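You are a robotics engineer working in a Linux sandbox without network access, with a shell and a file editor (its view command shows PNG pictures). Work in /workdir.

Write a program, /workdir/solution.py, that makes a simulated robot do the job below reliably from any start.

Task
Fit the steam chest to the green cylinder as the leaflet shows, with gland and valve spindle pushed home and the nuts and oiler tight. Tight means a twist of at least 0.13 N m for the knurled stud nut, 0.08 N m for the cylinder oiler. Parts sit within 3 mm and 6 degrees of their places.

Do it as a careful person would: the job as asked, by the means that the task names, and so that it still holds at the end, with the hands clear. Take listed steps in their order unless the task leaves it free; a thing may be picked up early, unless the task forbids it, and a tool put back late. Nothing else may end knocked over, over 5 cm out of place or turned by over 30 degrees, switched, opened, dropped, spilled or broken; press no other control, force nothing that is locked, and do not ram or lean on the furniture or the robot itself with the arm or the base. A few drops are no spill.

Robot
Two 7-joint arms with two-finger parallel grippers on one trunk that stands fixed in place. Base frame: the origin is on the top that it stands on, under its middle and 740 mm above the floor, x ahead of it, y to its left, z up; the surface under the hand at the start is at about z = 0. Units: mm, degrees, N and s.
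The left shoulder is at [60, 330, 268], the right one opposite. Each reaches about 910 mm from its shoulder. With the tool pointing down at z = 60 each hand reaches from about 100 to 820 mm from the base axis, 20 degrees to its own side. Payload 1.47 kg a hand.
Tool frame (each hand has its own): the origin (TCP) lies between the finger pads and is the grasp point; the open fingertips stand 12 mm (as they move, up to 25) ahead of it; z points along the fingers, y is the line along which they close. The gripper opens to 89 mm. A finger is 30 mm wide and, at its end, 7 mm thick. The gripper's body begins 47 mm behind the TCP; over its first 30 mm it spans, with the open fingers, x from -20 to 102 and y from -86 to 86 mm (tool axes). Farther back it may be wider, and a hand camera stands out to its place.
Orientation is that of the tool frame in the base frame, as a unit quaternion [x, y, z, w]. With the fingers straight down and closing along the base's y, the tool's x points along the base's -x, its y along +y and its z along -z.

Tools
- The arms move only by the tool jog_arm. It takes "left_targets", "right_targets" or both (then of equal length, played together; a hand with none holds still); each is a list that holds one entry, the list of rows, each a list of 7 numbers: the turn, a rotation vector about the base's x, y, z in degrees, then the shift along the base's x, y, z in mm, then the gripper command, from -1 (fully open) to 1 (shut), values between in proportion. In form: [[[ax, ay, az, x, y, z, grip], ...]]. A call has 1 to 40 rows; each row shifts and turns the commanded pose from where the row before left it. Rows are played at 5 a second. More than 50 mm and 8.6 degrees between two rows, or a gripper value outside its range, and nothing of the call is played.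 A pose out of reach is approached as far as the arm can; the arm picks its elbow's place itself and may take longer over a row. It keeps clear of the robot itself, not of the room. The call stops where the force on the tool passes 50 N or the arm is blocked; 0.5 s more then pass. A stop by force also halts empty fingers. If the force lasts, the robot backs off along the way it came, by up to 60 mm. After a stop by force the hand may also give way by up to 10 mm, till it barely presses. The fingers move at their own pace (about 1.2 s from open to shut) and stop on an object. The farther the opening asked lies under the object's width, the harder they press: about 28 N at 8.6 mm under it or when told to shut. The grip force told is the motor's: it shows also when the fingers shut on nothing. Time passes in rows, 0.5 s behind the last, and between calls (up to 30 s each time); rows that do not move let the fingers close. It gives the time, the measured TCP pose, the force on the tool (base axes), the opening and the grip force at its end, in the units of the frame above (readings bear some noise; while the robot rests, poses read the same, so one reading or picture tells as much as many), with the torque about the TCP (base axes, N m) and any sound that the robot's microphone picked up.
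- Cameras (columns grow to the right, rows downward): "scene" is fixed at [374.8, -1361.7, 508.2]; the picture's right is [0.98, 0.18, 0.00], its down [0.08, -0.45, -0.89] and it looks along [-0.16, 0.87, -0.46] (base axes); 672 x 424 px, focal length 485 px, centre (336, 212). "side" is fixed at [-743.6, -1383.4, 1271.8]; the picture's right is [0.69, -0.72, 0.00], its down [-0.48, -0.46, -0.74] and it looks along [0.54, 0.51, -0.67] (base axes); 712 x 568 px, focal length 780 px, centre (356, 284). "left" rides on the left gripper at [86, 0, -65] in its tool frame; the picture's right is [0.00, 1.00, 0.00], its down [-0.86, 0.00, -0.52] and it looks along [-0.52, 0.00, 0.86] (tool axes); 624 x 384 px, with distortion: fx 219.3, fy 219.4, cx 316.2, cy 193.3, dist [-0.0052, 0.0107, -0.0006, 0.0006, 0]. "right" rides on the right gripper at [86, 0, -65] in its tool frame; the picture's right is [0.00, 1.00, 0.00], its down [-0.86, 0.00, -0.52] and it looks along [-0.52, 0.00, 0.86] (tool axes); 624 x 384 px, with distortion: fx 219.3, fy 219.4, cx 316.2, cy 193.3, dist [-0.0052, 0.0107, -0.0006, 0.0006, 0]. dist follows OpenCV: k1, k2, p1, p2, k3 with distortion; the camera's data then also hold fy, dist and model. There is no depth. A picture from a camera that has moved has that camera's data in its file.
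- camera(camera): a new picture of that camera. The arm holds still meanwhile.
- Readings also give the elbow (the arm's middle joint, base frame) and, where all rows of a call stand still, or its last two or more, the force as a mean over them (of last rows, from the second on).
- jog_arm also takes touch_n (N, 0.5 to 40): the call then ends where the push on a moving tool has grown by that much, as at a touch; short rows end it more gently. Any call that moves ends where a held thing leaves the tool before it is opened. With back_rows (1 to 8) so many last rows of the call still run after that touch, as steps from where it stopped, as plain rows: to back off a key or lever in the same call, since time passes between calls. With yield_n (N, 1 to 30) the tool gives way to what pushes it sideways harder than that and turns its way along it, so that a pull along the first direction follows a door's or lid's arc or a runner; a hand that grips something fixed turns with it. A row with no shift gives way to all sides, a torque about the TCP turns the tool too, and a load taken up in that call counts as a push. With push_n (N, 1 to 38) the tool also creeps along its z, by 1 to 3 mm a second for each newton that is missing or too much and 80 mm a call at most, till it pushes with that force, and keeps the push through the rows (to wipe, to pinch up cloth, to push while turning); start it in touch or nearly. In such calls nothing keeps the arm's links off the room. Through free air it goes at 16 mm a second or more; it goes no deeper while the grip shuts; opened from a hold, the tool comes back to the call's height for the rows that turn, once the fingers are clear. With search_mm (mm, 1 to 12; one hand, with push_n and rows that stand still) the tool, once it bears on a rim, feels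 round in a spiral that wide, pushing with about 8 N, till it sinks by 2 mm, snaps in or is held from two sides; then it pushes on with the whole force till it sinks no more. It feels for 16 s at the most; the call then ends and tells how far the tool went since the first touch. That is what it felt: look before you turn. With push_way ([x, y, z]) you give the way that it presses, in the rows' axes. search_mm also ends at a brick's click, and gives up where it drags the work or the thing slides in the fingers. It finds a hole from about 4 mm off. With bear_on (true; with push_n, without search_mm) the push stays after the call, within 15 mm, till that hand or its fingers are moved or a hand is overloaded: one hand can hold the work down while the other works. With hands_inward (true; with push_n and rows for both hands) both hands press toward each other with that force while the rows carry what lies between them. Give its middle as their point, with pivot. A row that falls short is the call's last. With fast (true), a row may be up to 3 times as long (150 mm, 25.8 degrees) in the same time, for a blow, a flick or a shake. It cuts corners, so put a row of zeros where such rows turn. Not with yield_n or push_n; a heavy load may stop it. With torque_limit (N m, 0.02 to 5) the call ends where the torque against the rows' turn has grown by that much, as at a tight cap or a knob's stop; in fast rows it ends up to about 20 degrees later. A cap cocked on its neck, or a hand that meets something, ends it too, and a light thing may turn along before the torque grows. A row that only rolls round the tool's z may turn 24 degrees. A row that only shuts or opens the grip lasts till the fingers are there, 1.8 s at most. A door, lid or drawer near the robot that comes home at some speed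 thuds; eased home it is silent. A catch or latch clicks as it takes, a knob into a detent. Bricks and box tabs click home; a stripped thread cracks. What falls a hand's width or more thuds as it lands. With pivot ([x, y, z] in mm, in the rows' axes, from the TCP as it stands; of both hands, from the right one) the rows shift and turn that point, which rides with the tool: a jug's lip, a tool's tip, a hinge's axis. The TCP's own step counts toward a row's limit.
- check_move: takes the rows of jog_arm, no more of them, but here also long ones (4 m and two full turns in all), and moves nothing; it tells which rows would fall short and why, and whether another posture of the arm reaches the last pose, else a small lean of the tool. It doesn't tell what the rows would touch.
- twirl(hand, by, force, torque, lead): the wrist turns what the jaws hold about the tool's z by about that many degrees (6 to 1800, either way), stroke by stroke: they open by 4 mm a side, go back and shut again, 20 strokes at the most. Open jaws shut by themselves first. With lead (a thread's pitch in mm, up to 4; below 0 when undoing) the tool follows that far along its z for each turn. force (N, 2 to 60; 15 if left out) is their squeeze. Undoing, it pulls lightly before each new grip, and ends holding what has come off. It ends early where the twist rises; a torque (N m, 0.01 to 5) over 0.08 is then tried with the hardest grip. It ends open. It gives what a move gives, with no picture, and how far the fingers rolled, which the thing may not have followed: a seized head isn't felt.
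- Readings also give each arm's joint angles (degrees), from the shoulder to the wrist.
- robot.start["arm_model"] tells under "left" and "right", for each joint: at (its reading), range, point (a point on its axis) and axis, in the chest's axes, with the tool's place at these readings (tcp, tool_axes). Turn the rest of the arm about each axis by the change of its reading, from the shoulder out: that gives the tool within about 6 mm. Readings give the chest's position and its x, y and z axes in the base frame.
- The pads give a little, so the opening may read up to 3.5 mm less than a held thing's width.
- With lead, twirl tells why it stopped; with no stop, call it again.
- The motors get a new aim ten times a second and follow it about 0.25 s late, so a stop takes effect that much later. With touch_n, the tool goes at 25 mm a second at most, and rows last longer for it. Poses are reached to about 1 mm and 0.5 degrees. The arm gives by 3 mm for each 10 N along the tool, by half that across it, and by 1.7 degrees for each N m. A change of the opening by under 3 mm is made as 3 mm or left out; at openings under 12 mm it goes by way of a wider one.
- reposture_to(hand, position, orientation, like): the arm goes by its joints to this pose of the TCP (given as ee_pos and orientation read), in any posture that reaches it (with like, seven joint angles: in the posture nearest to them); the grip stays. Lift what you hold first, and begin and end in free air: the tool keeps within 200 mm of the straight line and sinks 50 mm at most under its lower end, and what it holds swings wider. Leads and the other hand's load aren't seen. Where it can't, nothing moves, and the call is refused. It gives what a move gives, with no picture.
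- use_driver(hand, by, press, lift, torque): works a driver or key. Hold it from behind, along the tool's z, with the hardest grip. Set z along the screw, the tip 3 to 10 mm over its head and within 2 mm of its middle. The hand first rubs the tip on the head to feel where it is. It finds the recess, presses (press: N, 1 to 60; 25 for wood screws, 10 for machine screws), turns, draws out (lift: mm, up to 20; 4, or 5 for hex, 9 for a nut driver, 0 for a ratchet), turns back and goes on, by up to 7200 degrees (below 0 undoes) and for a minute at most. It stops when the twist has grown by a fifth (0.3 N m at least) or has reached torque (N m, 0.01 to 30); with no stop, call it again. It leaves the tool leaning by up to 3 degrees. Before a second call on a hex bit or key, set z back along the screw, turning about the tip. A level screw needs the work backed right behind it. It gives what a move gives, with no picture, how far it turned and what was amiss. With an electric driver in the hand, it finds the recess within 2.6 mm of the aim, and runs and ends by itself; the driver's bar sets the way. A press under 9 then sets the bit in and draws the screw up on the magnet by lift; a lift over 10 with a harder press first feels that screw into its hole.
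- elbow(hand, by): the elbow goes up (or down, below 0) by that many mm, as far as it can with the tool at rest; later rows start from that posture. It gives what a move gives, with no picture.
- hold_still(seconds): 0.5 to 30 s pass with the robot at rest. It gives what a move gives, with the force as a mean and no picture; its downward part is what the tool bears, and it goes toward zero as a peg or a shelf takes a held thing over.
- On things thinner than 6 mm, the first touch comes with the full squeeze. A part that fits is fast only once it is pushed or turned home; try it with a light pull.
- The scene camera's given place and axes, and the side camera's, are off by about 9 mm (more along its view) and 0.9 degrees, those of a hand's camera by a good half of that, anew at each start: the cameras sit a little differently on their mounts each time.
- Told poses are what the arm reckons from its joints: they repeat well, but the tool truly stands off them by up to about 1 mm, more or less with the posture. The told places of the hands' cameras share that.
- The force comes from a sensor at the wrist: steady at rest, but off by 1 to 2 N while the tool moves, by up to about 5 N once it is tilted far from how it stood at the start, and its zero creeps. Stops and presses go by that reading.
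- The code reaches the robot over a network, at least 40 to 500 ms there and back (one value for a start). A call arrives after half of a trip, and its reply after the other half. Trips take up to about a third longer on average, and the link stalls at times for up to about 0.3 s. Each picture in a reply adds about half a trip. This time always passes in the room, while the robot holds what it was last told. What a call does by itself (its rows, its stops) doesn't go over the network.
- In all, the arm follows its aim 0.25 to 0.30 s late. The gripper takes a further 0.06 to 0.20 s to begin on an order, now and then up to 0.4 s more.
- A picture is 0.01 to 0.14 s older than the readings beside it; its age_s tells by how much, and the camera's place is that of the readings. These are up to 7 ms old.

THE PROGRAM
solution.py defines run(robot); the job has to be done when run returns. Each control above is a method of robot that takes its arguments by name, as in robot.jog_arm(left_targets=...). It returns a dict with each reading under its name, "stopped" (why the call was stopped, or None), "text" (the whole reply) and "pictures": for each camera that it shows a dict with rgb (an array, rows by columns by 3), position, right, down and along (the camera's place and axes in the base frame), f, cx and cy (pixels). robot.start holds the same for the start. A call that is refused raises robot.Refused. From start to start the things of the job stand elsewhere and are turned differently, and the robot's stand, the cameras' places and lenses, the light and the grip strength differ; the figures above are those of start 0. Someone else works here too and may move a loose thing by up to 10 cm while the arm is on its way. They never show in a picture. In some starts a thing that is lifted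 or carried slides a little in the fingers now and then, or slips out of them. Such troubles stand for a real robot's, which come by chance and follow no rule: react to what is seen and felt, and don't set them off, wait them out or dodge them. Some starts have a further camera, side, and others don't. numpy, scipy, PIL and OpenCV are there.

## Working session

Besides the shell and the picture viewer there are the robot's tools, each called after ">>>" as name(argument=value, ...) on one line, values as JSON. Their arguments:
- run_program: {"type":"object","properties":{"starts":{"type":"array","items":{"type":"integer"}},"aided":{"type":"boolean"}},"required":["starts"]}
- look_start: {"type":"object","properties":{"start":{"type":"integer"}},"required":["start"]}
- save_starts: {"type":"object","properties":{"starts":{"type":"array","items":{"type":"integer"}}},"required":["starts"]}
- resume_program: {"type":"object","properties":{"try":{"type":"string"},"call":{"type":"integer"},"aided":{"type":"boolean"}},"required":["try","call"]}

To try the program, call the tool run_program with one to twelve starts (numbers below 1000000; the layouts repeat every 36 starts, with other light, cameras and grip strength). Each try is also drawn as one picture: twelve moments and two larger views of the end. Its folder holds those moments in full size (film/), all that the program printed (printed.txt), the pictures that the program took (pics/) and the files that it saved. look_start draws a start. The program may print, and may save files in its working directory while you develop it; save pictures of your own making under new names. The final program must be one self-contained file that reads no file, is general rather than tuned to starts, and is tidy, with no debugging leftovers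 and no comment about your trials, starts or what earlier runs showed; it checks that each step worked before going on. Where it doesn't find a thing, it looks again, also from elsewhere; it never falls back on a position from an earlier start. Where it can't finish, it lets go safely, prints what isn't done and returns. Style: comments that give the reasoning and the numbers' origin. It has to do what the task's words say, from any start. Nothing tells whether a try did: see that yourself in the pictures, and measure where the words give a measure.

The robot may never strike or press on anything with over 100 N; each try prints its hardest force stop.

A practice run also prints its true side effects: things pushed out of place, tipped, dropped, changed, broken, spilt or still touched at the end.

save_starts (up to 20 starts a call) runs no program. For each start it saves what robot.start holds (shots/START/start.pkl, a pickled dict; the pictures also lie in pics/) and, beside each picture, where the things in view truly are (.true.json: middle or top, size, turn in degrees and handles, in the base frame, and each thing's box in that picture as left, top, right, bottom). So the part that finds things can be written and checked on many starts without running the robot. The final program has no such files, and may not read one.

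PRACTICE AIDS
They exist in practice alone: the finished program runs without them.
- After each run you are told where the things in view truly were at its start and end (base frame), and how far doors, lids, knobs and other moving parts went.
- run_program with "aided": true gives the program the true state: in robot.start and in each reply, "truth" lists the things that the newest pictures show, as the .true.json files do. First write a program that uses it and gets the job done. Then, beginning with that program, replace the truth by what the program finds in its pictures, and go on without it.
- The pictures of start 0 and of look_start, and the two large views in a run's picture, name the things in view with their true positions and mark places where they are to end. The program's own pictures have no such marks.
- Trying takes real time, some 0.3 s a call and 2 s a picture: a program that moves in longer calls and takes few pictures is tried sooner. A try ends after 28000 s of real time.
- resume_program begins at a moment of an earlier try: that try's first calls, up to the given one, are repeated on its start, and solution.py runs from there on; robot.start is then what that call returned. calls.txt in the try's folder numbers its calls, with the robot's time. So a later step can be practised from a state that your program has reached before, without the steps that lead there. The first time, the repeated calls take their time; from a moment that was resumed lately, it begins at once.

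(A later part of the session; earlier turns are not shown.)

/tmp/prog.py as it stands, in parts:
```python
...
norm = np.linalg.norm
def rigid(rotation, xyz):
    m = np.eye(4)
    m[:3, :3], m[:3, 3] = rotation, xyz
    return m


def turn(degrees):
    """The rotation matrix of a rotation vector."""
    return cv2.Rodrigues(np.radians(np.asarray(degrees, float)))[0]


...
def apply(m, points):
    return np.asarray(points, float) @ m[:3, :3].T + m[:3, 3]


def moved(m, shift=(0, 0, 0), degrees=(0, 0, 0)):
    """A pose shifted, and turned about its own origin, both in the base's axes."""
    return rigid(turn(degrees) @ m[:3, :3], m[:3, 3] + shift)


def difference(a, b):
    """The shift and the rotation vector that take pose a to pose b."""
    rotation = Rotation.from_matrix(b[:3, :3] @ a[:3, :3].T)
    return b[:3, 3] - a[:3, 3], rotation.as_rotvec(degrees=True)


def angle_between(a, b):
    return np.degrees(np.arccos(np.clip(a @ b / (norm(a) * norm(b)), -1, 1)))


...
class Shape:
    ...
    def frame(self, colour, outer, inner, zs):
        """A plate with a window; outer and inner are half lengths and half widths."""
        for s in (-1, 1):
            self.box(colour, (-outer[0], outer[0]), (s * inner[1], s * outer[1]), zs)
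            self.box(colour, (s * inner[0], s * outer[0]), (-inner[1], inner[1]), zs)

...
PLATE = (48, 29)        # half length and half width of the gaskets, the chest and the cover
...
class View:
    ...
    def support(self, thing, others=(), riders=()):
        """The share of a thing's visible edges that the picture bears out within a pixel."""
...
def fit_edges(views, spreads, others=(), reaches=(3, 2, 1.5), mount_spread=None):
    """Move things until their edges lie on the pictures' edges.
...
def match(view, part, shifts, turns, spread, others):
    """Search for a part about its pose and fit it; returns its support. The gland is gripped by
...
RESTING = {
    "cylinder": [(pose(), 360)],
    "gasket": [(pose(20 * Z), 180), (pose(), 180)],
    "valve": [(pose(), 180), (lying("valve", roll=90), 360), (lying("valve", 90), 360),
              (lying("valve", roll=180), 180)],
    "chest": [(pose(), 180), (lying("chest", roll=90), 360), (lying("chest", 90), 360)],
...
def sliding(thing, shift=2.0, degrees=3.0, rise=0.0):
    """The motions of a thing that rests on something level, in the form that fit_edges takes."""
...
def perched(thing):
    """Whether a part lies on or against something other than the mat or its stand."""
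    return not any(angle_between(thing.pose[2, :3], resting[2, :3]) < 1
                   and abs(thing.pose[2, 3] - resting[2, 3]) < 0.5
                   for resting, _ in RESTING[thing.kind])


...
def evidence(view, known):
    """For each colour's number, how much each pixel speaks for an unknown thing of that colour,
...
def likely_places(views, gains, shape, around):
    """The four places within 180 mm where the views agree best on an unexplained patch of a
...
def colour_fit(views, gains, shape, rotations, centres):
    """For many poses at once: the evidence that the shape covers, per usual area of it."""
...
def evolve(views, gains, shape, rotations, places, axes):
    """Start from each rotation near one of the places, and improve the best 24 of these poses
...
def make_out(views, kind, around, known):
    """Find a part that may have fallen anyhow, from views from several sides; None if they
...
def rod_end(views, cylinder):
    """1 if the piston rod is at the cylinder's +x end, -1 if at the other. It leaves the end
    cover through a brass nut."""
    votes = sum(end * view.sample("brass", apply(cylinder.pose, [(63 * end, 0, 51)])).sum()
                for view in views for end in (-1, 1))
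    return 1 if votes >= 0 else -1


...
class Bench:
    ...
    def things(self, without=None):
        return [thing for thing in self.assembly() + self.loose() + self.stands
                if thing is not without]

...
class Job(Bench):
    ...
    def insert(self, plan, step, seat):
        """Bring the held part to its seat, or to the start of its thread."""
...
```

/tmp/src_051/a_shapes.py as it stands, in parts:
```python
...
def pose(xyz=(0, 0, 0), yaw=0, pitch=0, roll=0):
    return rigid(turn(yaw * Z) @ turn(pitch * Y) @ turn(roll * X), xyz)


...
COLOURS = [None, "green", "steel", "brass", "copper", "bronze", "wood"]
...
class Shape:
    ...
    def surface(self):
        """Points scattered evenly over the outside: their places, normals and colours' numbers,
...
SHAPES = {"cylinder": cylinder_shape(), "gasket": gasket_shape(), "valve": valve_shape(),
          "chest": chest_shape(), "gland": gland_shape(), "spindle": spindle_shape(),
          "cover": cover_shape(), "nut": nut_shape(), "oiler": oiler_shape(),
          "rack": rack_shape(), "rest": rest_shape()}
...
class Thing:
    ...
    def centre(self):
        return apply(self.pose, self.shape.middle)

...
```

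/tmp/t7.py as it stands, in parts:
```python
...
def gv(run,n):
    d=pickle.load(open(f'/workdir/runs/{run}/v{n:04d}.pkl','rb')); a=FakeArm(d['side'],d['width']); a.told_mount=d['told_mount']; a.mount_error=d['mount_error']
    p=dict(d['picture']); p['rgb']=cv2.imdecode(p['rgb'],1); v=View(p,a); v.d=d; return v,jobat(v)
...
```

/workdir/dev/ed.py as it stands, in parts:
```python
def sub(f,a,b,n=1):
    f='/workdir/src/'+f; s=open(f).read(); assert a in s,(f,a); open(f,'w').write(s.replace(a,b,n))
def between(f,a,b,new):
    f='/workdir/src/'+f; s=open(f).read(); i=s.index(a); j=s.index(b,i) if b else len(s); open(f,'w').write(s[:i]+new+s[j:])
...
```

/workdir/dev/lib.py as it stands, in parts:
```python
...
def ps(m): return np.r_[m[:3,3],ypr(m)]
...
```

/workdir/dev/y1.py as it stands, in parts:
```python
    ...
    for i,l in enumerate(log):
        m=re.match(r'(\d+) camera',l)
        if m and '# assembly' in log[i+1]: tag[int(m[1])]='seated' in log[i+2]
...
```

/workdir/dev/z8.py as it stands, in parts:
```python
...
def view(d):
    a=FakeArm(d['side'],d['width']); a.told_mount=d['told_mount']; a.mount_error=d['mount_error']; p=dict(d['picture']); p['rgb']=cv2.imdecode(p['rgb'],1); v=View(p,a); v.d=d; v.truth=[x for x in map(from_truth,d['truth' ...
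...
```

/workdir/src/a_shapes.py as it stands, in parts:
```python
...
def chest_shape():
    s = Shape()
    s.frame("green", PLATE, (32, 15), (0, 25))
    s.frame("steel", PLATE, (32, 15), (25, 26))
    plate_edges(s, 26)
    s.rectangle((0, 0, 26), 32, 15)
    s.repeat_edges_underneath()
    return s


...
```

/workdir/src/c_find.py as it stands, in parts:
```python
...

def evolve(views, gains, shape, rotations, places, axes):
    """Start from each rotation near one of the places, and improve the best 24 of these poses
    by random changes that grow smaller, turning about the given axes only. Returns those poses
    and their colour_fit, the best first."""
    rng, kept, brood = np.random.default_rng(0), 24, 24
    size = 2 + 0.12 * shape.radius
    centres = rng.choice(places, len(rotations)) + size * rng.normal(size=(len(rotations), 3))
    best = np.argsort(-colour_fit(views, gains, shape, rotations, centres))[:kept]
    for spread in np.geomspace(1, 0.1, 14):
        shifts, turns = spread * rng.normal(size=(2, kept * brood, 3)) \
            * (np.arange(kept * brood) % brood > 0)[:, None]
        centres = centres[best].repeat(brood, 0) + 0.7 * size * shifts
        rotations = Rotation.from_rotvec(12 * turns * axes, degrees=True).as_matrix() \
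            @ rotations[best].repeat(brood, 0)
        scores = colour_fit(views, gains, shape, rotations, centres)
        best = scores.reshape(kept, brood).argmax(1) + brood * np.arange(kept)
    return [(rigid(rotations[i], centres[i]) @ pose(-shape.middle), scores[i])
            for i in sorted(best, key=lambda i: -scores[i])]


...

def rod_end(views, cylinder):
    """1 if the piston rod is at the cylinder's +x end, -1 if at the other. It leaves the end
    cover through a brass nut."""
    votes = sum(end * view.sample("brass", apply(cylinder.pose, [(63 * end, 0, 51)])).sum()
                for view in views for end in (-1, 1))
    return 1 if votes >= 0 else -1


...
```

View /workdir/dev/m.png

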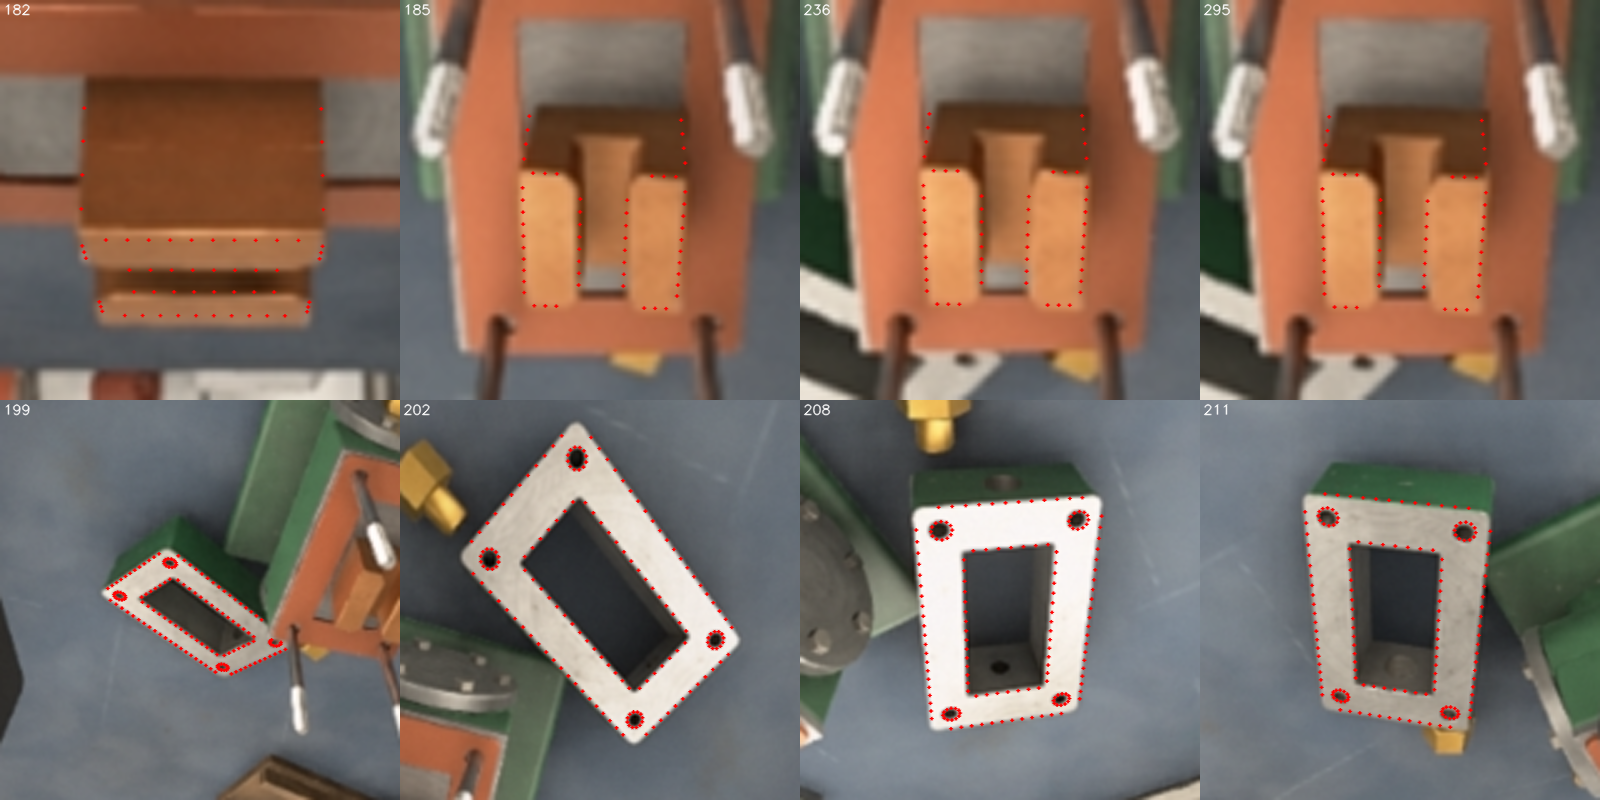

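```bash
cd /workdir; cat > /tmp/t8.py <<'E'
import sys; sys.path.insert(0,'/tmp')
from t7 import *
g=Thing('chest',pose((349.57,-96.04,5.26),148.67,.17,10.58))
for ns in ((199,202,205),(208,211,214),(258,261,264),(267,270,273)):
    V=[gv('051_start4',n) for n in ns]; j=V[-1][1]; V=[v for v,_ in V]
    known=j.things(); print([ (t.kind) for t in known])
    gains=[evidence(v,known) for v in V]
    print(ns,'true: support',[round(v.support(g,known),2) for v in V],'colour',colour_fit(V,gains,g.shape,g.pose[None,:3,:3],g.centre[None]), [colour_fit([v],[x],g.shape,g.pose[None,:3,:3],g.centre[None]) for v,x in zip(V,gains)])
    print(likely_places(V,gains,g.shape,g.centre), g.centre)
    for r in (SHAPES['chest'].surface[2],): print(np.bincount(r))
    f=make_out(V,'chest',g.centre,known); print(f and ps(f.pose), [(ps(t.pose),np.round(t.detail,2)) for t in make_out.found])
print(COLOURS)
E
python /tmp/t8.py; sed -n 95,235p src/a_shapes.py
```

```text
['cylinder', 'gasket', 'valve', 'cover', 'gasket', 'nut', 'nut', 'nut', 'gland', 'nut', 'oiler', 'spindle', 'rack', 'rack', 'rest']
(199, 202, 205) true: support [0.97, 1.0, 1.0] colour [0.54] [array([0.56]), array([0.5]), array([0.56])]
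[[ 524.78 -183.98   40.  ]
 [ 506.78 -171.98  142.  ]
 [ 368.78 -105.98   10.  ]
 [ 236.78   56.02  148.  ]] [350.78 -93.98  18.04]
[  0   0 212  55]
None []
['cylinder', 'gasket', 'valve', 'cover', 'gasket', 'nut', 'nut', 'nut', 'gland', 'nut', 'oiler', 'spindle', 'rack', 'rack', 'rest']
(208, 211, 214) true: support [0.85, 0.91, 0.73] colour [0.45] [array([0.18]), array([0.54]), array([0.63])]
[[ 374.78  -99.98    4.  ]
 [ 410.78 -129.98   82.  ]
 [ 518.78  -99.98   22.  ]
 [ 518.78 -195.98   28.  ]] [350.78 -93.98  18.04]
[  0   0 212  55]
None []
['cylinder', 'gasket', 'valve', 'gasket', 'cover', 'nut', 'nut', 'nut', 'nut', 'spindle', 'oiler', 'gland', 'rack', 'rack', 'rest']
(258, 261, 264) true: support [0.35, 0.49, 0.19] colour [0.34] [array([0.29]), array([0.21]), array([0.53])]
[[ 368.78 -111.98   10.  ]
 [ 512.78 -189.98   40.  ]
 [ 464.78 -189.98   88.  ]
 [ 416.78 -159.98  130.  ]] [350.78 -93.98  18.04]
[  0   0 212  55]
None []
['cylinder', 'gasket', 'valve', 'gasket', 'cover', 'nut', 'nut', 'nut', 'nut', 'spindle', 'oiler', 'gland', 'rack', 'rack', 'rest']
(267, 270, 273) true: support [0.27, 0.38, 0.08] colour [0.4] [array([0.53]), array([0.14]), array([0.52])]
[[ 326.78  -87.98    4.  ]
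 [ 494.78 -141.98   64.  ]
 [ 524.78 -213.98   64.  ]
 [ 392.78  -99.98   16.  ]] [350.78 -93.98  18.04]
[  0   0 212  55]
[352.11 -89.55   8.37 149.59   0.     0.  ] [(array([352.11, -89.55,   8.37, 149.59,   0.  ,   0.  ]), array([0.47, 0.32, 1.  ]))]
[None, 'green', 'steel', 'brass', 'copper', 'bronze', 'wood']
        planes = np.unique(ConvexHull(corners).equations.round(5), axis=0)
        self.solids.append((colour, corners, planes))

    def box(self, colour, xs, ys, zs):
        self.solid(colour, list(itertools.product(xs, ys, zs)))

    def frame(self, colour, outer, inner, zs):
        """A plate with a window; outer and inner are half lengths and half widths."""
        for s in (-1, 1):
            self.box(colour, (-outer[0], outer[0]), (s * inner[1], s * outer[1]), zs)
            self.box(colour, (s * inner[0], s * outer[0]), (-inner[1], inner[1]), zs)

    @staticmethod
    def spokes(axis, count):
        a = 2 * np.pi * np.arange(count)[:, None] / count
        return np.cos(a) * Y + np.sin(a) * np.cross(axis, Y)

    def lathe(self, colour, origin, axis, profile, sides=12, outlined=True):
        """A turned solid about x or z; the profile lists (place along the axis, radius)."""
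        for (s0, r0), (s1, r1) in zip(profile, profile[1:]):
            self.solid(colour, np.vstack([origin + s * axis + r * self.spokes(axis, sides)
                                          for s, r in ((s0, r0), (s1, r1))]))
            if outlined:
                rows = [[*(origin + (s0 + (s1 - s0) * t) * axis), *axis, r0 + (r1 - r0) * t,
                         (r1 - r0) / (s1 - s0)] for t in self.stations(s1 - s0, 2.5)]
                self.turned = np.vstack([self.turned, rows])

    @staticmethod
    def stations(length, spacing):
        count = max(1, int(abs(length) / spacing))
        return (np.arange(count) + 0.5) / count

    def line(self, a, b, spacing=2.5):
        a, b = np.array(a, float), np.array(b, float)
        rows = [[*(a + (b - a) * t), *unit(b - a)] for t in self.stations(norm(b - a), spacing)]
        self.edges = np.vstack([self.edges, rows])

    def rectangle(self, centre, a, b, corner=1.0, spacing=4, sense=1):
        """A level outline of half sizes a and b, less its rounded corners. A hole's outline
        runs the other way round."""
        for out, way, length in ((a * X, Y, b), (b * Y, -X, a), (-a * X, -Y, b), (-b * Y, X, a)):
            half = sense * (length - corner) * way
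            self.line(centre + out - half, centre + out + half, spacing)

    def circle(self, centre, axis, radius, count=12):
        out = self.spokes(axis, count)
        self.edges = np.vstack([self.edges, np.c_[centre + radius * out, np.cross(axis, out)]])

    def repeat_edges_underneath(self):
        self.underside = self.edges * (1, 1, 0, 1, 1, 1)

    def corners(self):
        return np.vstack([corners for _, corners, _ in self.solids])

    def spans(self):
        """Each solid's rows in corners."""
        ends = np.cumsum([0] + [len(corners) for _, corners, _ in self.solids])
        return [slice(a, b) for a, b in zip(ends, ends[1:])]

    def middle(self):
        return (self.corners.min(0) + self.corners.max(0)) / 2

    def radius(self):
        return norm(self.corners - self.middle, axis=1).max()

    def skin(self):
        """Points along the solids' edges and diagonals, 4 mm apart (more on long ones)."""
        points = [self.corners]
        for _, corners, _ in self.solids:
            pairs = {pair for face in ConvexHull(corners).simplices
                     for pair in itertools.combinations(sorted(face), 2)}
            for a, b in (corners[list(pair)] for pair in pairs):
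                t = self.stations(norm(b - a), max(4, norm(b - a) / 12))
                points.append(a + (b - a) * t[:, None])
        return np.unique(np.vstack(points).round(1), axis=0)

    def surface(self):
        """Points scattered evenly over the outside: their places, normals and colours' numbers,
        and for each of the DIRECTIONS, which of them show from there."""
        rng = np.random.default_rng(0)
        hulls = [(COLOURS.index(colour) + 1, ConvexHull(c)) for colour, c, _ in self.solids]
        numbers, faces, normals = map(np.array, zip(*(
            (number, hull.points[face], plane[:3]) for number, hull in hulls
            for face, plane in zip(hull.simplices, hull.equations))))
        areas = norm(np.cross(faces[:, 1] - faces[:, 0], faces[:, 2] - faces[:, 0]), axis=1)
        chosen = np.searchsorted(np.cumsum(areas), self.stations(400, 1) * areas.sum())
        points = np.einsum("nc,ncx->nx", rng.dirichlet((1, 1, 1), len(chosen)), faces[chosen])
        shown = np.array([~self.hides(self.middle + 250 * way, points + 0.3 * normals[chosen], 0)
                          for way in DIRECTIONS])
        outside = shown.any(0)
        return points[outside], normals[chosen][outside], numbers[chosen][outside], shown[:, outside]

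    def outline(self, eye):
        """Points and directions of all edges, hidden or not, for a viewer at eye."""
        centre, axis = self.turned[:, :3], self.turned[:, 3:6]
        radius, slope = self.turned[:, 6:7], self.turned[:, 7:]
        along = ((eye - centre) * axis).sum(1, keepdims=True)
        across = eye - centre - along * axis
        # The line of sight grazes a cone where the cosine from the viewer's side is this.
        cosine = (radius + slope * along) / np.maximum(norm(across, axis=1, keepdims=True), 1e-6)
        grazed = np.abs(cosine[:, 0]) < 0.95
        sine = np.sqrt(np.maximum(1 - cosine ** 2, 0))
        rows = [self.edges.copy()]
        if self.thickness:
            # Where a thin wall faces the viewer, the plate ends at its lower edge.
            facing = ((eye - self.edges[:, :3]) * np.cross(self.edges[:, 3:], Z)).sum(1) > 0
            rows[0][facing, 2] -= self.thickness
        if eye[2] < self.edges[:, 2].max():
            rows.append(self.underside)
        for s in (-1, 1):
            out = cosine * unit(across) + s * sine * np.cross(axis, unit(across))
            rows.append(np.c_[centre + radius * out, unit(axis + slope * out)][grazed])
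        rows = np.vstack(rows)
        return rows[:, :3], rows[:, 3:]

    def hides(self, eye, points, grow):
        """Which points lie behind the shape, seen from eye, with the shape grown by grow."""
        hidden = np.zeros(len(points), bool)
        for _, _, planes in self.solids:
            outside = planes[:, :3] @ eye + planes[:, 3] - grow
            rate = (points - eye) @ planes[:, :3].T
            rate[np.abs(rate) < 1e-9] = 1e-9
            crossing = -outside / rate
            enters = np.where(rate < 0, crossing, 0).max(1)
            leaves = np.where(rate > 0, crossing, 1).min(1)
            hidden |= np.maximum(enters, 0) < np.minimum(leaves, 1)
        return hidden


# The sizes below were measured in close pictures of the parts (where polished round ones look
# up to 1 mm thinner than they are). Each part's x is the way that the piston rod points once
# it is fitted, and its z is then up.
STUDS = [np.array([x, y, 0.0]) for x, y in ((40, 21.5), (-40, -21.5), (40, -21.5), (-40, 21.5))]
STUD_TOP = 130
SHOULDER = 113          # where a stud's thread ends, and a plate can hang
```

```bash
cd /workdir; ls dev/*.py /tmp/*.py | tr '\n' ' '; cat > /tmp/t8.py <<'E'
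import sys; sys.path.insert(0,'/tmp')
from t7 import *
g=Thing('chest',pose((349.57,-96.04,5.26),148.67,.17,10.58))
for ns in ((199,202,205),(208,211,214)):
    V=[gv('051_start4',n) for n in ns]; j=V[-1][1]; V=[v for v,_ in V]
    known=j.things()
    gains=[evidence(v,known) for v in V]
    places=likely_places(V,gains,g.shape,g.centre)
    for rot,axes in ((np.array([turn(yaw * Z) for yaw in np.arange(0, 360, 0.6)]), Z),(Rotation.random(4000, random_state=0).as_matrix(), X + Y + Z)):
        t0=time.time(); r=evolve(V,gains,g.shape,rot,places,axes); print(time.time()-t0)
        for at,s in r[:6]: print(ps(at),apply(at,g.shape.middle),round(s,2))
E
python /tmp/t8.py; grep -l "make_out" runs/*/log.txt | wc -l; grep -h "make_out" runs/*/log.txt | awk '{print $3, ($4=="None")}' | sort | uniq -c
```

```text
/tmp/d1.py /tmp/d2.py /tmp/d3.py /tmp/d4.py /tmp/d5.py /tmp/e.py /tmp/e1.py /tmp/e2.py /tmp/e3.py /tmp/e4.py /tmp/f.py /tmp/prog.py /tmp/t.py /tmp/t1.py /tmp/t2.py /tmp/t2b.py /tmp/t3.py /tmp/t4.py /tmp/t5.py /tmp/t6.py /tmp/t7.py /tmp/t8.py dev/aid.py dev/base0.py dev/base1.py dev/ed.py dev/handpic.py dev/lay.py dev/lib.py dev/m1.py dev/m2.py dev/m3.py dev/m4.py dev/m5.py dev/m6.py dev/m7.py dev/meas.py dev/mont.py dev/mp.py dev/n1.py dev/n2.py dev/n3.py dev/n4.py dev/pk2png.py dev/q1.py dev/q10.py dev/q11.py dev/q2.py dev/q3.py dev/q4.py dev/q5.py dev/q6.py dev/q7.py dev/q8.py dev/q9.py dev/r1.py dev/r2.py dev/r3.py dev/r4.py dev/r5.py dev/r6.py dev/run.py dev/shim.py dev/t10.py dev/t11.py dev/t12.py dev/t13.py dev/t14.py dev/t15.py dev/t16.py dev/t17.py dev/t18.py dev/t19.py dev/t20.py dev/t21.py dev/t22.py dev/t24.py dev/t25.py dev/t26.py dev/t27.py dev/t28.py dev/t29.py dev/t30.py dev/t31.py dev/t32.py dev/t33.py dev/t34.py dev/t9.py dev/u1.py dev/u2.py dev/w1.py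 dev/w2.py dev/w3.py dev/x1.py dev/x2.py dev/x3.py dev/x4.py dev/x5.py dev/x6.py dev/x7.py dev/x8.py dev/y1.py dev/y2.py dev/z1.py dev/z2.py dev/z3.py dev/z4.py dev/z5.py dev/z6.py dev/z7.py dev/z8.py dev/z9.py 0.39350032806396484
[ 552.4  -170.9     5.94   -3.07    0.      0.  ] [ 552.4  -170.9    18.94] 0.28
[ 547.58 -151.61   22.7    40.98    0.      0.  ] [ 547.58 -151.61   35.7 ] 0.28
[ 552.38 -205.16   20.53  106.84    0.      0.  ] [ 552.38 -205.16   33.53] 0.27
[ 557.38 -175.96    9.61  -28.1     0.      0.  ] [ 557.38 -175.96   22.61] 0.27
[ 557.47 -197.61   18.89  125.      0.      0.  ] [ 557.47 -197.61   31.89] 0.27
[ 526.78 -206.8    47.21  -70.75    0.      0.  ] [ 526.78 -206.8    60.21] 0.27
0.6951727867126465
[ 559.25 -168.16   40.4    11.28  -42.    -14.48] [ 550.35 -166.62   49.75] 0.42
[ 557.88 -169.45   41.17   11.85  -39.44  -18.97] [ 549.37 -166.92   50.66] 0.42
[ 561.57 -158.72   31.4    12.48  -42.78   -8.31] [ 552.64 -158.77   40.84] 0.41
[ 561.37 -168.9    37.27   10.71  -41.29  -17.65] [ 552.6  -166.55   46.57] 0.41
[ 556.71 -162.5    36.09 -170.52   43.14    9.6 ] [ 547.71 -161.8    45.44] 0.39
[ 555.49 -170.07   45.29  165.9    47.95   -2.8 ] [ 545.98 -168.34   53.99] 0.38
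0.3743278980255127
[ 529.5  -116.43   10.36  -93.71    0.      0.  ] [ 529.5  -116.43   23.36] 0.21
[ 528.43 -115.23   15.88  -90.72    0.      0.  ] [ 528.43 -115.23   28.88] 0.2
[ 528.79 -114.35   17.83  -91.69    0.      0.  ] [ 528.79 -114.35   30.83] 0.2
[ 532.71 -120.73   13.    -89.11    0.      0.  ] [ 532.71 -120.73   26.  ] 0.2
[ 535.02 -114.27    7.16  -85.11    0.      0.  ] [ 535.02 -114.27   20.16] 0.2
[ 535.09 -113.96    6.88  -85.5     0.      0.  ] [ 535.09 -113.96   19.88] 0.2
0.6254401206970215
[ 540.6  -122.44   15.82  -97.    -16.     53.54] [ 530.48 -119.06   23.25] 0.42
[ 539.14 -124.26   25.17   80.55   16.33  -56.13] [ 528.82 -120.47   32.12] 0.42
[ 540.31 -121.35   20.27  -92.52   -7.79   56.2 ] [ 529.56 -119.89   27.43] 0.42
[ 541.56 -124.72   13.73  -93.97  -10.63   52.53] [ 531.37 -122.55   21.5 ] 0.42
[ 540.98 -122.9    21.49   80.49   11.49  -56.57] [ 530.52 -119.7    28.51] 0.41
[ 542.71 -117.81   18.29  -99.02  -17.04   60.77] [ 531.8  -114.2    24.36] 0.41
16
     10 chest 0
      3 chest 1
      8 gasket 0
     14 gland 0
      1 gland 1
      3 nut 0
      2 oiler 0
      2 spindle 0
     38 spindle 1
      8 valve 0
```

```bash
cd /workdir; cat dev/ed.py; cat > /tmp/e5.py <<'E'
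import sys; sys.path.insert(0,'/workdir/dev')
from ed import *
between(C,'def evolve(','def rod_end(','''def evolve(views, gains, shape, rotations, place, axes):
    """Start from each rotation near a place, and improve the best 12 of these poses by random
    changes that grow smaller, turning about the given axes only. Returns those poses and their
    colour_fit, the best first."""
    rng, kept, brood = np.random.default_rng(0), 12, 24
    size = 2 + 0.12 * shape.radius
    centres = place + size * rng.normal(size=(len(rotations), 3))
    best = np.argsort(-colour_fit(views, gains, shape, rotations, centres))[:kept]
    for spread in np.geomspace(1, 0.1, 14):
        shifts, turns = spread * rng.normal(size=(2, kept * brood, 3)) \\
            * (np.arange(kept * brood) % brood > 0)[:, None]
        centres = centres[best].repeat(brood, 0) + 0.7 * size * shifts
        rotations = Rotation.from_rotvec(12 * turns * axes, degrees=True).as_matrix() \\
            @ rotations[best].repeat(brood, 0)
        scores = colour_fit(views, gains, shape, rotations, centres)
        best = scores.reshape(kept, brood).argmax(1) + brood * np.arange(kept)
    return [(rigid(rotations[i], centres[i]) @ pose(-shape.middle), scores[i])
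            for i in sorted(best, key=lambda i: -scores[i])]


def make_out(views, kind, around, known):
    """Find a part that may have fallen anyhow, from views from several sides; None if they
    don't show it. It is taken to lie in one of its usual ways unless another fits clearly better."""
    shape, gains, found = SHAPES[kind], [evidence(view, known) for view in views], []
    searches = [(np.array([turn(yaw * Z) @ at[:3, :3] for yaw in range(360)]), Z)
                for at in {at[2, :3].tobytes(): at for at, _ in RESTING[kind]}.values()]
    searches.append((Rotation.random(2000, random_state=0).as_matrix(), X + Y + Z))
    for place, (rotations, axes) in itertools.product(likely_places(views, gains, shape, around),
                                                      searches):
        level, tried = axes is Z, []
        for at, colours in evolve(views, gains, shape, rotations, place, axes):
            if len(tried) < (2 if level else 4) and colours > 0.1 and all(
                    norm(np.r_[difference(at, other)]) > 12 for other in tried):
                tried.append(at)
                thing = Thing(kind, at)
                if kind in ("gasket", "chest") and at[2, 2] < 0:    # both sides are the same
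                    thing.pose = at @ pose(2 * shape.middle, roll=180)
                fit_edges(views, {thing: sliding(thing, rise=2) if level else [2, 2, 2, 4, 4, 4]},
                          known, reaches=(5, 4, 3, 2, 1.5))
                for resting, _ in RESTING[kind] if level else ():
                    drop = thing.pose[2, 3] - resting[2, 3]
                    if angle_between(thing.pose[2, :3], resting[2, :3]) < 1 and abs(drop) < 2.5:
                        thing.pose = moved(thing.pose, -drop * Z)
                edges = np.mean(sorted(view.support(thing, known) for view in views)[-2:])
                colours = colour_fit(views, gains, shape, thing.pose[None, :3, :3],
                                     thing.centre[None])[0]
                thing.score = edges + colours + 0.08 * level + 0.08 * (not perched(thing))
                thing.detail = (edges, colours, level)
                if edges > 0.4 and colours > 0.1:
                    found.append(thing)
    make_out.found = found
    return max(found, key=lambda thing: thing.score, default=None)


''')
E
cat > dev/mo.py <<'E'
import sys,re; sys.path.insert(0,'/tmp')
from t7 import *
cases=[]
for f in sorted(glob.glob('/workdir/runs/0*/log.txt')):
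    run=f.split('/')[-2]; cams=[]; k=0
    for l in open(f):
        m=re.match(r'(\d+) camera',l)
        if m: cams.append(int(m[1]))
        if '# make_out' in l:
            kind=l.split()[2]
            if kind=='spindle' and 'None' in l: continue
            cases.append((run,cams[-3:],kind,re.sub(r'array|\s+',' ',l.split(kind)[1])))
part=int(sys.argv[1])
for run,ns,kind,old in cases[part::2]:
    try: V=[gv(run,n) for n in ns]
    except Exception as e: print(run,'skip',repr(e)[:50]); continue
    j=V[-1][1]; V=[v for v,_ in V]
    around=apply(V[-1].tool,(-40,0,90))
    p=min([t for t in j.parts if t.kind==kind],key=lambda t:norm(t.centre-around)); p.lost=True
    t0=time.process_time(); f=make_out(V,kind,around,j.things())
    print(run,ns,kind,'%.0fs'%(time.process_time()-t0),'\n   old',old[:110],'\n   new',f and (ps(f.pose),np.round(f.detail,2)),flush=True)
E
```

```text
def sub(f,a,b,n=1):
    f='/workdir/src/'+f; s=open(f).read(); assert a in s,(f,a); open(f,'w').write(s.replace(a,b,n))
def between(f,a,b,new):
    f='/workdir/src/'+f; s=open(f).read(); i=s.index(a); j=s.index(b,i) if b else len(s); open(f,'w').write(s[:i]+new+s[j:])
A,B,C,D,E,F,G='a_shapes.py b_edges.py c_find.py d_motion.py e_plan.py f_job.py g_steps.py'.split()
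```

```bash
cd /workdir; python /tmp/e5.py; python - <<'E'
import sys; sys.path.insert(0,'/workdir/dev')
from ed import *
sub(A,'''    s.frame("green", PLATE, (32, 15), (0, 25))
    s.frame("steel", PLATE, (32, 15), (25, 26))
''','''    for colour, zs in (("steel", (0, 0.5)), ("green", (0.5, 25)), ("steel", (25, 26))):
        s.frame(colour, PLATE, (32, 15), zs)
''')
E
(python dev/mo.py 0 > /tmp/mo0.txt 2>&1 &) ; sleep 2; timeout 570 python dev/mo.py 1 > /tmp/mo1.txt 2>&1; cat /tmp/mo0.txt /tmp/mo1.txt | cut -c1-130
```

```text
045_start12 [507, 510, 513] gland 7s 
   old  ( ([ 84.89, -548.36, 15.57, -179.79, -10.97, -149.89]),  ([0.52, 0.57, 0. ]), True)  
   new (array([  85.04, -548.32,   16.12, -168.87,    0.  ,    0.  ]), array([0.48, 0.53, 1.  ]))
045_start13 [113, 116, 119] chest 6s 
   old  ( ([245.57, 37.57, 0. , 173.42, 0. , 0. ]),  ([1. , 0.64, 1. ]), False)  
   new (array([245.57,  37.57,   0.  , 173.42,   0.  ,   0.  ]), array([1.  , 0.67, 1.  ]))
045_start13 [957, 960, 963] nut 7s 
   old  ( ([ 447.68, -370.74, 0. , 142.25, 0. , 0. ]),  ([0.99, 0.81, 1. ]), False)  
   new (array([ 447.68, -370.74,    0.  , -126.71,    0.  ,    0.  ]), array([0.99, 0.81, 1.  ]))
045_start15 [141, 144, 147] chest 6s 
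   old  ( ([ 327.47, -417.48, 11.72, -92.51, -13.66, -0.01]),  ([1. , 0.61, 0. ]), True)  
   new (array([ 327.43, -417.47,   11.68,   87.49,   13.63,    0.11]), array([1.  , 0.63, 0.  ]))
045_start15 [174, 177, 180] chest 7s 
   old  ( ([ 327.71, -418.13, 11.61, 87.45, 13.49, 0.12]),  ([1. , 0.6, 0. ]), True)  
   new (array([ 327.71, -418.13,   11.61,   87.45,   13.48,    0.11]), array([1.  , 0.61, 0.  ]))
045_start5 [91, 94, 97] valve 9s 
   old  ( ([255.6 , 184.64, 0. , -77.77, 0. , 0. ]),  ([0.98, 0.69, 1. ]), False)  
   new (array([255.58, 184.62,   0.  , -77.72,   0.  ,   0.  ]), array([0.98, 0.7 , 1.  ]))
045_start5 [345, 348, 351] gland 6s 
   old  ( ([278.81, -12.68, 9.96, -49. , 0. , 0. ]),  ([0.55, 0.48, 1. ]), False)  
   new (array([278.79, -12.94,   9.96, -46.06,   0.  ,   0.  ]), array([0.61, 0.48, 1.  ]))
045_start8 [173, 176, 179] gland 6s 
   old  ( ([ 418.67, -301.94, 9.96, -173.64, 0. , 0. ]),  ([0.71, 0.75, 1. ]), False)  
   new (array([ 418.63, -302.07,    9.96, -175.34,    0.  ,    0.  ]), array([0.73, 0.76, 1.  ]))
048_start2 [75, 78, 81] chest 5s 
   old  ( ([ 138.03, -110.18, 0. , 159.76, 0. , 0. ]),  ([1. , 0.59, 1. ]), False)  
   new (array([ 138.03, -110.18,    0.  ,  159.76,    0.  ,    0.  ]), array([1.  , 0.62, 1.  ]))
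048_start33 [55, 64, 67] oiler 5s 
   old  ( ([ 143.47, -266. , 11.08, 139.42, 86. , 0. ]),  ([0.8 , 0.72, 1. ]), False)  
   new (array([ 127.69, -272.6 ,    0.79,  161.53,   45.37,   50.93]), array([0.42, 0.63, 0.  ]))
050_start9 [666, 669, 672] spindle 8s 
   old  ( ([506.82, 49.47, 9.29, 85.12, 0. , 0. ]),  ([0.4 , 0.95, 1. ]), True)  
   new None
051_start10 [110, 113, 116] valve 7s 
   old  ( ([418.75, 9.8 , 8.68, 155.86, 4.87, 30.76]),  ([0.51, 0.32, 0. ]), True)  
   new (array([424.18,  26.01,   0.  , -11.67,   0.  ,   0.  ]), array([0.92, 0.48, 1.  ]))
051_start10 [182, 185, 188] chest 7s 
   old  ( ([ 268.24, -141.73, 70.06, -27.19, -36.82, -15.23]),  ([0.84, 0.34, 0. ]), True)  
   new (array([ 268.18, -141.75,   69.99,  152.8 ,   36.81,   15.29]), array([0.84, 0.4 , 0.  ]))
051_start10 [283, 286, 289] gland 6s 
   old  ( ([ 293.43, -165.68, 96.46, 11.85, -51.32, 56.91]),  ([0.81, 0.63, 0. ]), True)  
   new (array([ 293.14, -164.71,   96.78,    4.73,  -49.42,   66.83]), array([0.83, 0.65, 0.  ]))
051_start10 [317, 320, 323] gland 6s 
   old  ( ([ 292.77, -165.99, 90.29, 15.26, -54.38, 170.82]),  ([0.79, 0.48, 0. ]), True)  
   new (array([ 292.73, -166.09,   90.32,   16.22,  -54.03,  171.75]), array([0.78, 0.5 , 0.  ]))
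051_start19 [68, 71, 74] gasket 6s 
   old  ( ([299.21, 30.34, 23.88, 115.47, -8.88, -11.96]),  ([0.93, 0.84, 0. ]), True)  
   new (array([299.21,  30.35,  23.89, 115.46,  -8.88, -11.92]), array([0.93, 0.84, 0.  ]))
051_start19 [155, 158, 161] valve 10s 
   old  ( ([514.13, 208.49, 0. , 112.42, 0. , 0. ]),  ([0.96, 0.65, 1. ]), False)  
   new (array([514.13, 208.49,   0.  , 112.42,   0.  ,   0.  ]), array([0.96, 0.65, 1.  ]))
051_start27 [71, 74, 77] gasket 6s 
   old  ( ([ 350.28, 41.8 , 4.77, -113.77, 3.82, -1.76]),  ([1. , 1.09, 0. ]), True)  
   new (array([ 350.28,   41.8 ,    4.77, -113.77,    3.82,   -1.76]), array([1.  , 1.09, 0.  ]))
051_start27 [137, 140, 143] valve 7s 
   old  ( ([361.28, 22.44, 14. , -85.79, 0. , 90. ]),  ([0.89, 0.6 , 1. ]), False)  
   new (array([361.28,  22.45,  14.  , -85.79,   0.  ,  90.  ]), array([0.89, 0.6 , 1.  ]))
051_start27 [202, 205, 208] chest 6s 
   old  ( ([ 312.91, 10.83, 0. , -171.47, 0. , 0. ]),  ([1. , 0.71, 1. ]), False)  
   new (array([ 312.91,   10.83,    0.  , -171.47,    0.  ,    0.  ]), array([1.  , 0.73, 1.  ]))
051_start27 [289, 292, 295] gland 7s 
   old  ( ([ 295.02, -160.86, 105.88, -34.97, 27.92, 131.51]),  ([0.67, 0.7 , 0. ]), True)  
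   new (array([ 295.12, -160.8 ,  105.75,  -36.36,   25.87, -169.27]), array([0.66, 0.7 , 0.  ]))
051_start27 [313, 316, 319] gland 7s 
   old  ( ([ 295.09, -161.25, 105.66, -35.34, 29.2 , -171. ]),  ([0.63, 0.7 , 0. ]), True)  
   new (array([ 295.03, -161.35,  105.63,  -34.34,   28.75, -170.2 ]), array([0.64, 0.71, 0.  ]))
051_start4 [68, 71, 74] gasket 6s 
   old  ( ([279.16, -71.74, 0. , -30.98, 0. , 0. ]),  ([0.98, 0.87, 1. ]), False)  
   new (array([279.16, -71.74,   0.  , -30.98,   0.  ,   0.  ]), array([0.98, 0.87, 1.  ]))
051_start4 [125, 128, 131] valve 8s 
   old  ( ([ 411.23, -217.61, 14. , -32.86, 0. , 90. ]),  ([0.85, 0.57, 1. ]), False)  
   new (array([ 411.22, -217.6 ,   14.  ,  -32.83,    0.  ,   90.  ]), array([0.85, 0.57, 1.  ]))
045_start12 [521, 524, 527] gland 6s 
   old  None  
   new (array([  88.95, -549.89,   13.07, -179.57,   -4.2 ,  123.25]), array([0.45, 0.82, 0.  ]))
045_start13 [948, 951, 954] nut 6s 
   old  ( ([ 448.06, -371.16, 0. , 151.36, 0. , 0. ]),  ([1. , 0.75, 1. ]), False)  
   new (array([ 448.06, -371.16,    0.  , -169.07,    0.  ,    0.  ]), array([1.  , 0.77, 1.  ]))
045_start13 [1380, 1383, 1386] oiler 5s 
   old  ( ([ 392.17, -371.13, 11.08, -171.33, 86. , 0. ]),  ([0.79, 0.78, 1. ]), False)  
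   new (array([ 392.15, -371.06,   11.08, -171.13,   86.  ,   -0.  ]), array([0.8 , 0.77, 1.  ]))
045_start15 [150, 153, 156] chest 7s 
   old  ( ([ 327.6 , -418.03, 11.52, 87.44, 13.47, 0.13]),  ([1. , 0.56, 0. ]), True)  
   new (array([ 327.61, -418.03,   11.52,  -92.56,  -13.46,   -0.11]), array([1.  , 0.59, 0.  ]))
/workdir/dev/mo.py:21: UserWarning: Gimbal lock detected. Setting third angle to zero since it is not possible to uniquely determi
  print(run,ns,kind,'%.0fs'%(time.process_time()-t0),'\n   old',old[:110],'\n   new',f and (ps(f.pose),np.round(f.detail,2)),flush
045_start3 [470, 473, 476] gland 6s 
   old  ( ([ 243.65, -586.3 , 13.4 , -129.27, 90. , 0. ]),  ([0.66, 0.72, 1. ]), False)  
   new (array([ 243.66, -586.31,   13.4 , -129.41,   90.  ,    0.  ]), array([0.67, 0.72, 1.  ]))
045_start5 [327, 330, 333] spindle 7s 
   old  ( ([505.53, 15.76, 25. , -88.95, 0. , 0. ]),  ([0.49, 0.54, 1. ]), False)  
   new None
045_start5 [354, 357, 360] gland 6s 
   old  ( ([278.39, -12.69, 9.96, -47.52, 0. , 0. ]),  ([0.75, 0.72, 1. ]), False)  
   new (array([278.39, -12.69,   9.96, -47.51,   0.  ,   0.  ]), array([0.75, 0.72, 1.  ]))
048_start2 [65, 68, 72] chest 6s 
   old  ( ([ 138.72, -110.01, 0. , 159.78, 0. , 0. ]),  ([1. , 0.56, 1. ]), False)  
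   new (array([ 138.72, -110.01,    0.  ,  159.78,    0.  ,    0.  ]), array([1.  , 0.57, 1.  ]))
048_start23 [53, 85, 90] nut 7s 
   old  ( ([ 107.76, -252.3 , 0. , -168.54, 0. , 0. ]),  ([1. , 0.71, 1. ]), False)  
   new (array([ 107.2 , -252.11,    0.  ,  -60.85,    0.  ,    0.  ]), array([1.  , 0.75, 1.  ]))
050_start3 [235, 238, 241] gland 7s 
   old  ( ([ 303.49, -438.22, 96.87, -168.36, 41.69, 127.77]),  ([0.45, 0.49, 0. ]), True)  
   new (array([ 300.16, -437.29,   85.86, -146.57,  -73.25, -165.51]), array([0.54, 0.5 , 0.  ]))
051_start10 [64, 67, 70] gasket 6s 
   old  ( ([ 337.84, 33.31, 13.28, -139.55, 11.12, -8.21]),  ([1. , 1.14, 0. ]), True)  
   new (array([ 337.84,   33.31,   13.28, -139.55,   11.12,   -8.21]), array([1.  , 1.14, 0.  ]))
051_start10 [119, 122, 125] valve 8s 
   old  ( ([424.34, 26.75, 0. , 169.31, 0. , 0. ]),  ([0.9 , 0.61, 1. ]), False)  
   new (array([424.34,  26.75,   0.  , 169.34,   0.  ,   0.  ]), array([0.9 , 0.61, 1.  ]))
051_start10 [271, 274, 277] gland 6s 
   old  ( ([ 293.46, -165.73, 96.46, 14.95, -50.74, 116.26]),  ([0.75, 0.61, 0. ]), True)  
   new (array([ 293.72, -165.62,   96.32,   16.12,  -51.26,  -57.89]), array([0.76, 0.61, 0.  ]))
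051_start10 [295, 298, 301] gland 7s 
   old  ( ([ 301.67, -163.81, 106.67, -169.61, 51.45, 60.08]),  ([0.5 , 0.67, 0. ]), True)  
   new (array([ 293.27, -165.75,   96.43,   13.24,  -49.01,   -4.84]), array([0.81, 0.61, 0.  ]))
051_start19 [59, 62, 65] gasket 6s 
   old  ( ([299.49, 29.94, 24.26, 115.62, -8.67, -11.87]),  ([1. , 1.18, 0. ]), True)  
   new (array([299.5 ,  29.93,  24.31, 115.61,  -8.67, -11.84]), array([1.  , 1.18, 0.  ]))
051_start19 [96, 99, 102] gasket 6s 
   old  ( ([290.77, 11.66, 52.58, -44.26, -23.94, -15.14]),  ([0.99, 1.15, 0. ]), True)  
   new (array([290.76,  11.65,  52.59, -44.27, -23.97, -15.01]), array([0.99, 1.15, 0.  ]))
051_start27 [62, 65, 68] gasket 6s 
   old  ( ([ 350.62, 41.76, 5.05, -113.82, 3.73, -0.98]),  ([1. , 0.74, 0. ]), True)  
   new (array([ 350.63,   41.76,    5.05, -113.84,    3.77,   -1.04]), array([1.  , 0.74, 0.  ]))
051_start27 [128, 131, 134] valve 8s 
   old  ( ([361.28, 22.53, 14. , -87.18, -0. , 90. ]),  ([0.92, 0.56, 1. ]), False)  
   new (array([361.28,  22.54,  14.  , -87.1 ,   0.  ,  90.  ]), array([0.92, 0.56, 1.  ]))
051_start27 [193, 196, 199] chest 7s 
   old  ( ([ 312.81, 10.92, 0. , -171.49, 0. , 0. ]),  ([1. , 0.65, 1. ]), False)  
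   new (array([312.81,  10.92,   0.  ,   8.51,   0.  ,   0.  ]), array([1.  , 0.67, 1.  ]))
051_start27 [277, 280, 283] gland 7s 
   old  ( ([ 295.14, -161.5 , 105.79, -34.49, 28.89, 129.75]),  ([0.67, 0.66, 0. ]), True)  
   new (array([ 295.07, -161.53,  105.68,  -35.39,   28.76, -172.38]), array([0.65, 0.66, 0.  ]))
051_start27 [301, 304, 307] gland 6s 
   old  ( ([ 295.3 , -161.42, 105.38, -35.89, 27.77, -170.34]),  ([0.71, 0.7 , 0. ]), True)  
   new (array([ 295.19, -161.4 ,  105.77,  -35.16,   31.42,   10.29]), array([0.73, 0.66, 0.  ]))
051_start4 [59, 62, 65] gasket 6s 
   old  ( ([279.36, -71.57, 0. , 149.08, 0. , 0. ]),  ([0.99, 0.88, 1. ]), False)  
   new (array([279.38, -71.58,   0.  , 149.1 ,   0.  ,   0.  ]), array([0.99, 0.88, 1.  ]))
051_start4 [116, 119, 122] valve 8s 
   old  ( ([ 411.17, -218.56, 14. , -32.37, 0. , 90. ]),  ([0.86, 0.31, 1. ]), False)  
   new (array([ 411.18, -218.59,   14.  ,  -32.48,    0.  ,   90.  ]), array([0.86, 0.31, 1.  ]))
051_start4 [199, 202, 205] chest 8s 
   old  ( ([349.57, -96.04, 5.26, 148.67, 0.17, 10.58]),  ([1. , 0.54, 0. ]), True)  
   new (array([349.54, -96.03,   5.23, 148.67,   0.13,  10.6 ]), array([1.  , 0.59, 0.  ]))
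051_start4 [258, 261, 264] chest 6s 
   old  None  
   new (array([350.06, -94.21,   5.02, -30.59,  -0.07, -10.3 ]), array([1.  , 0.45, 0.  ]))
```

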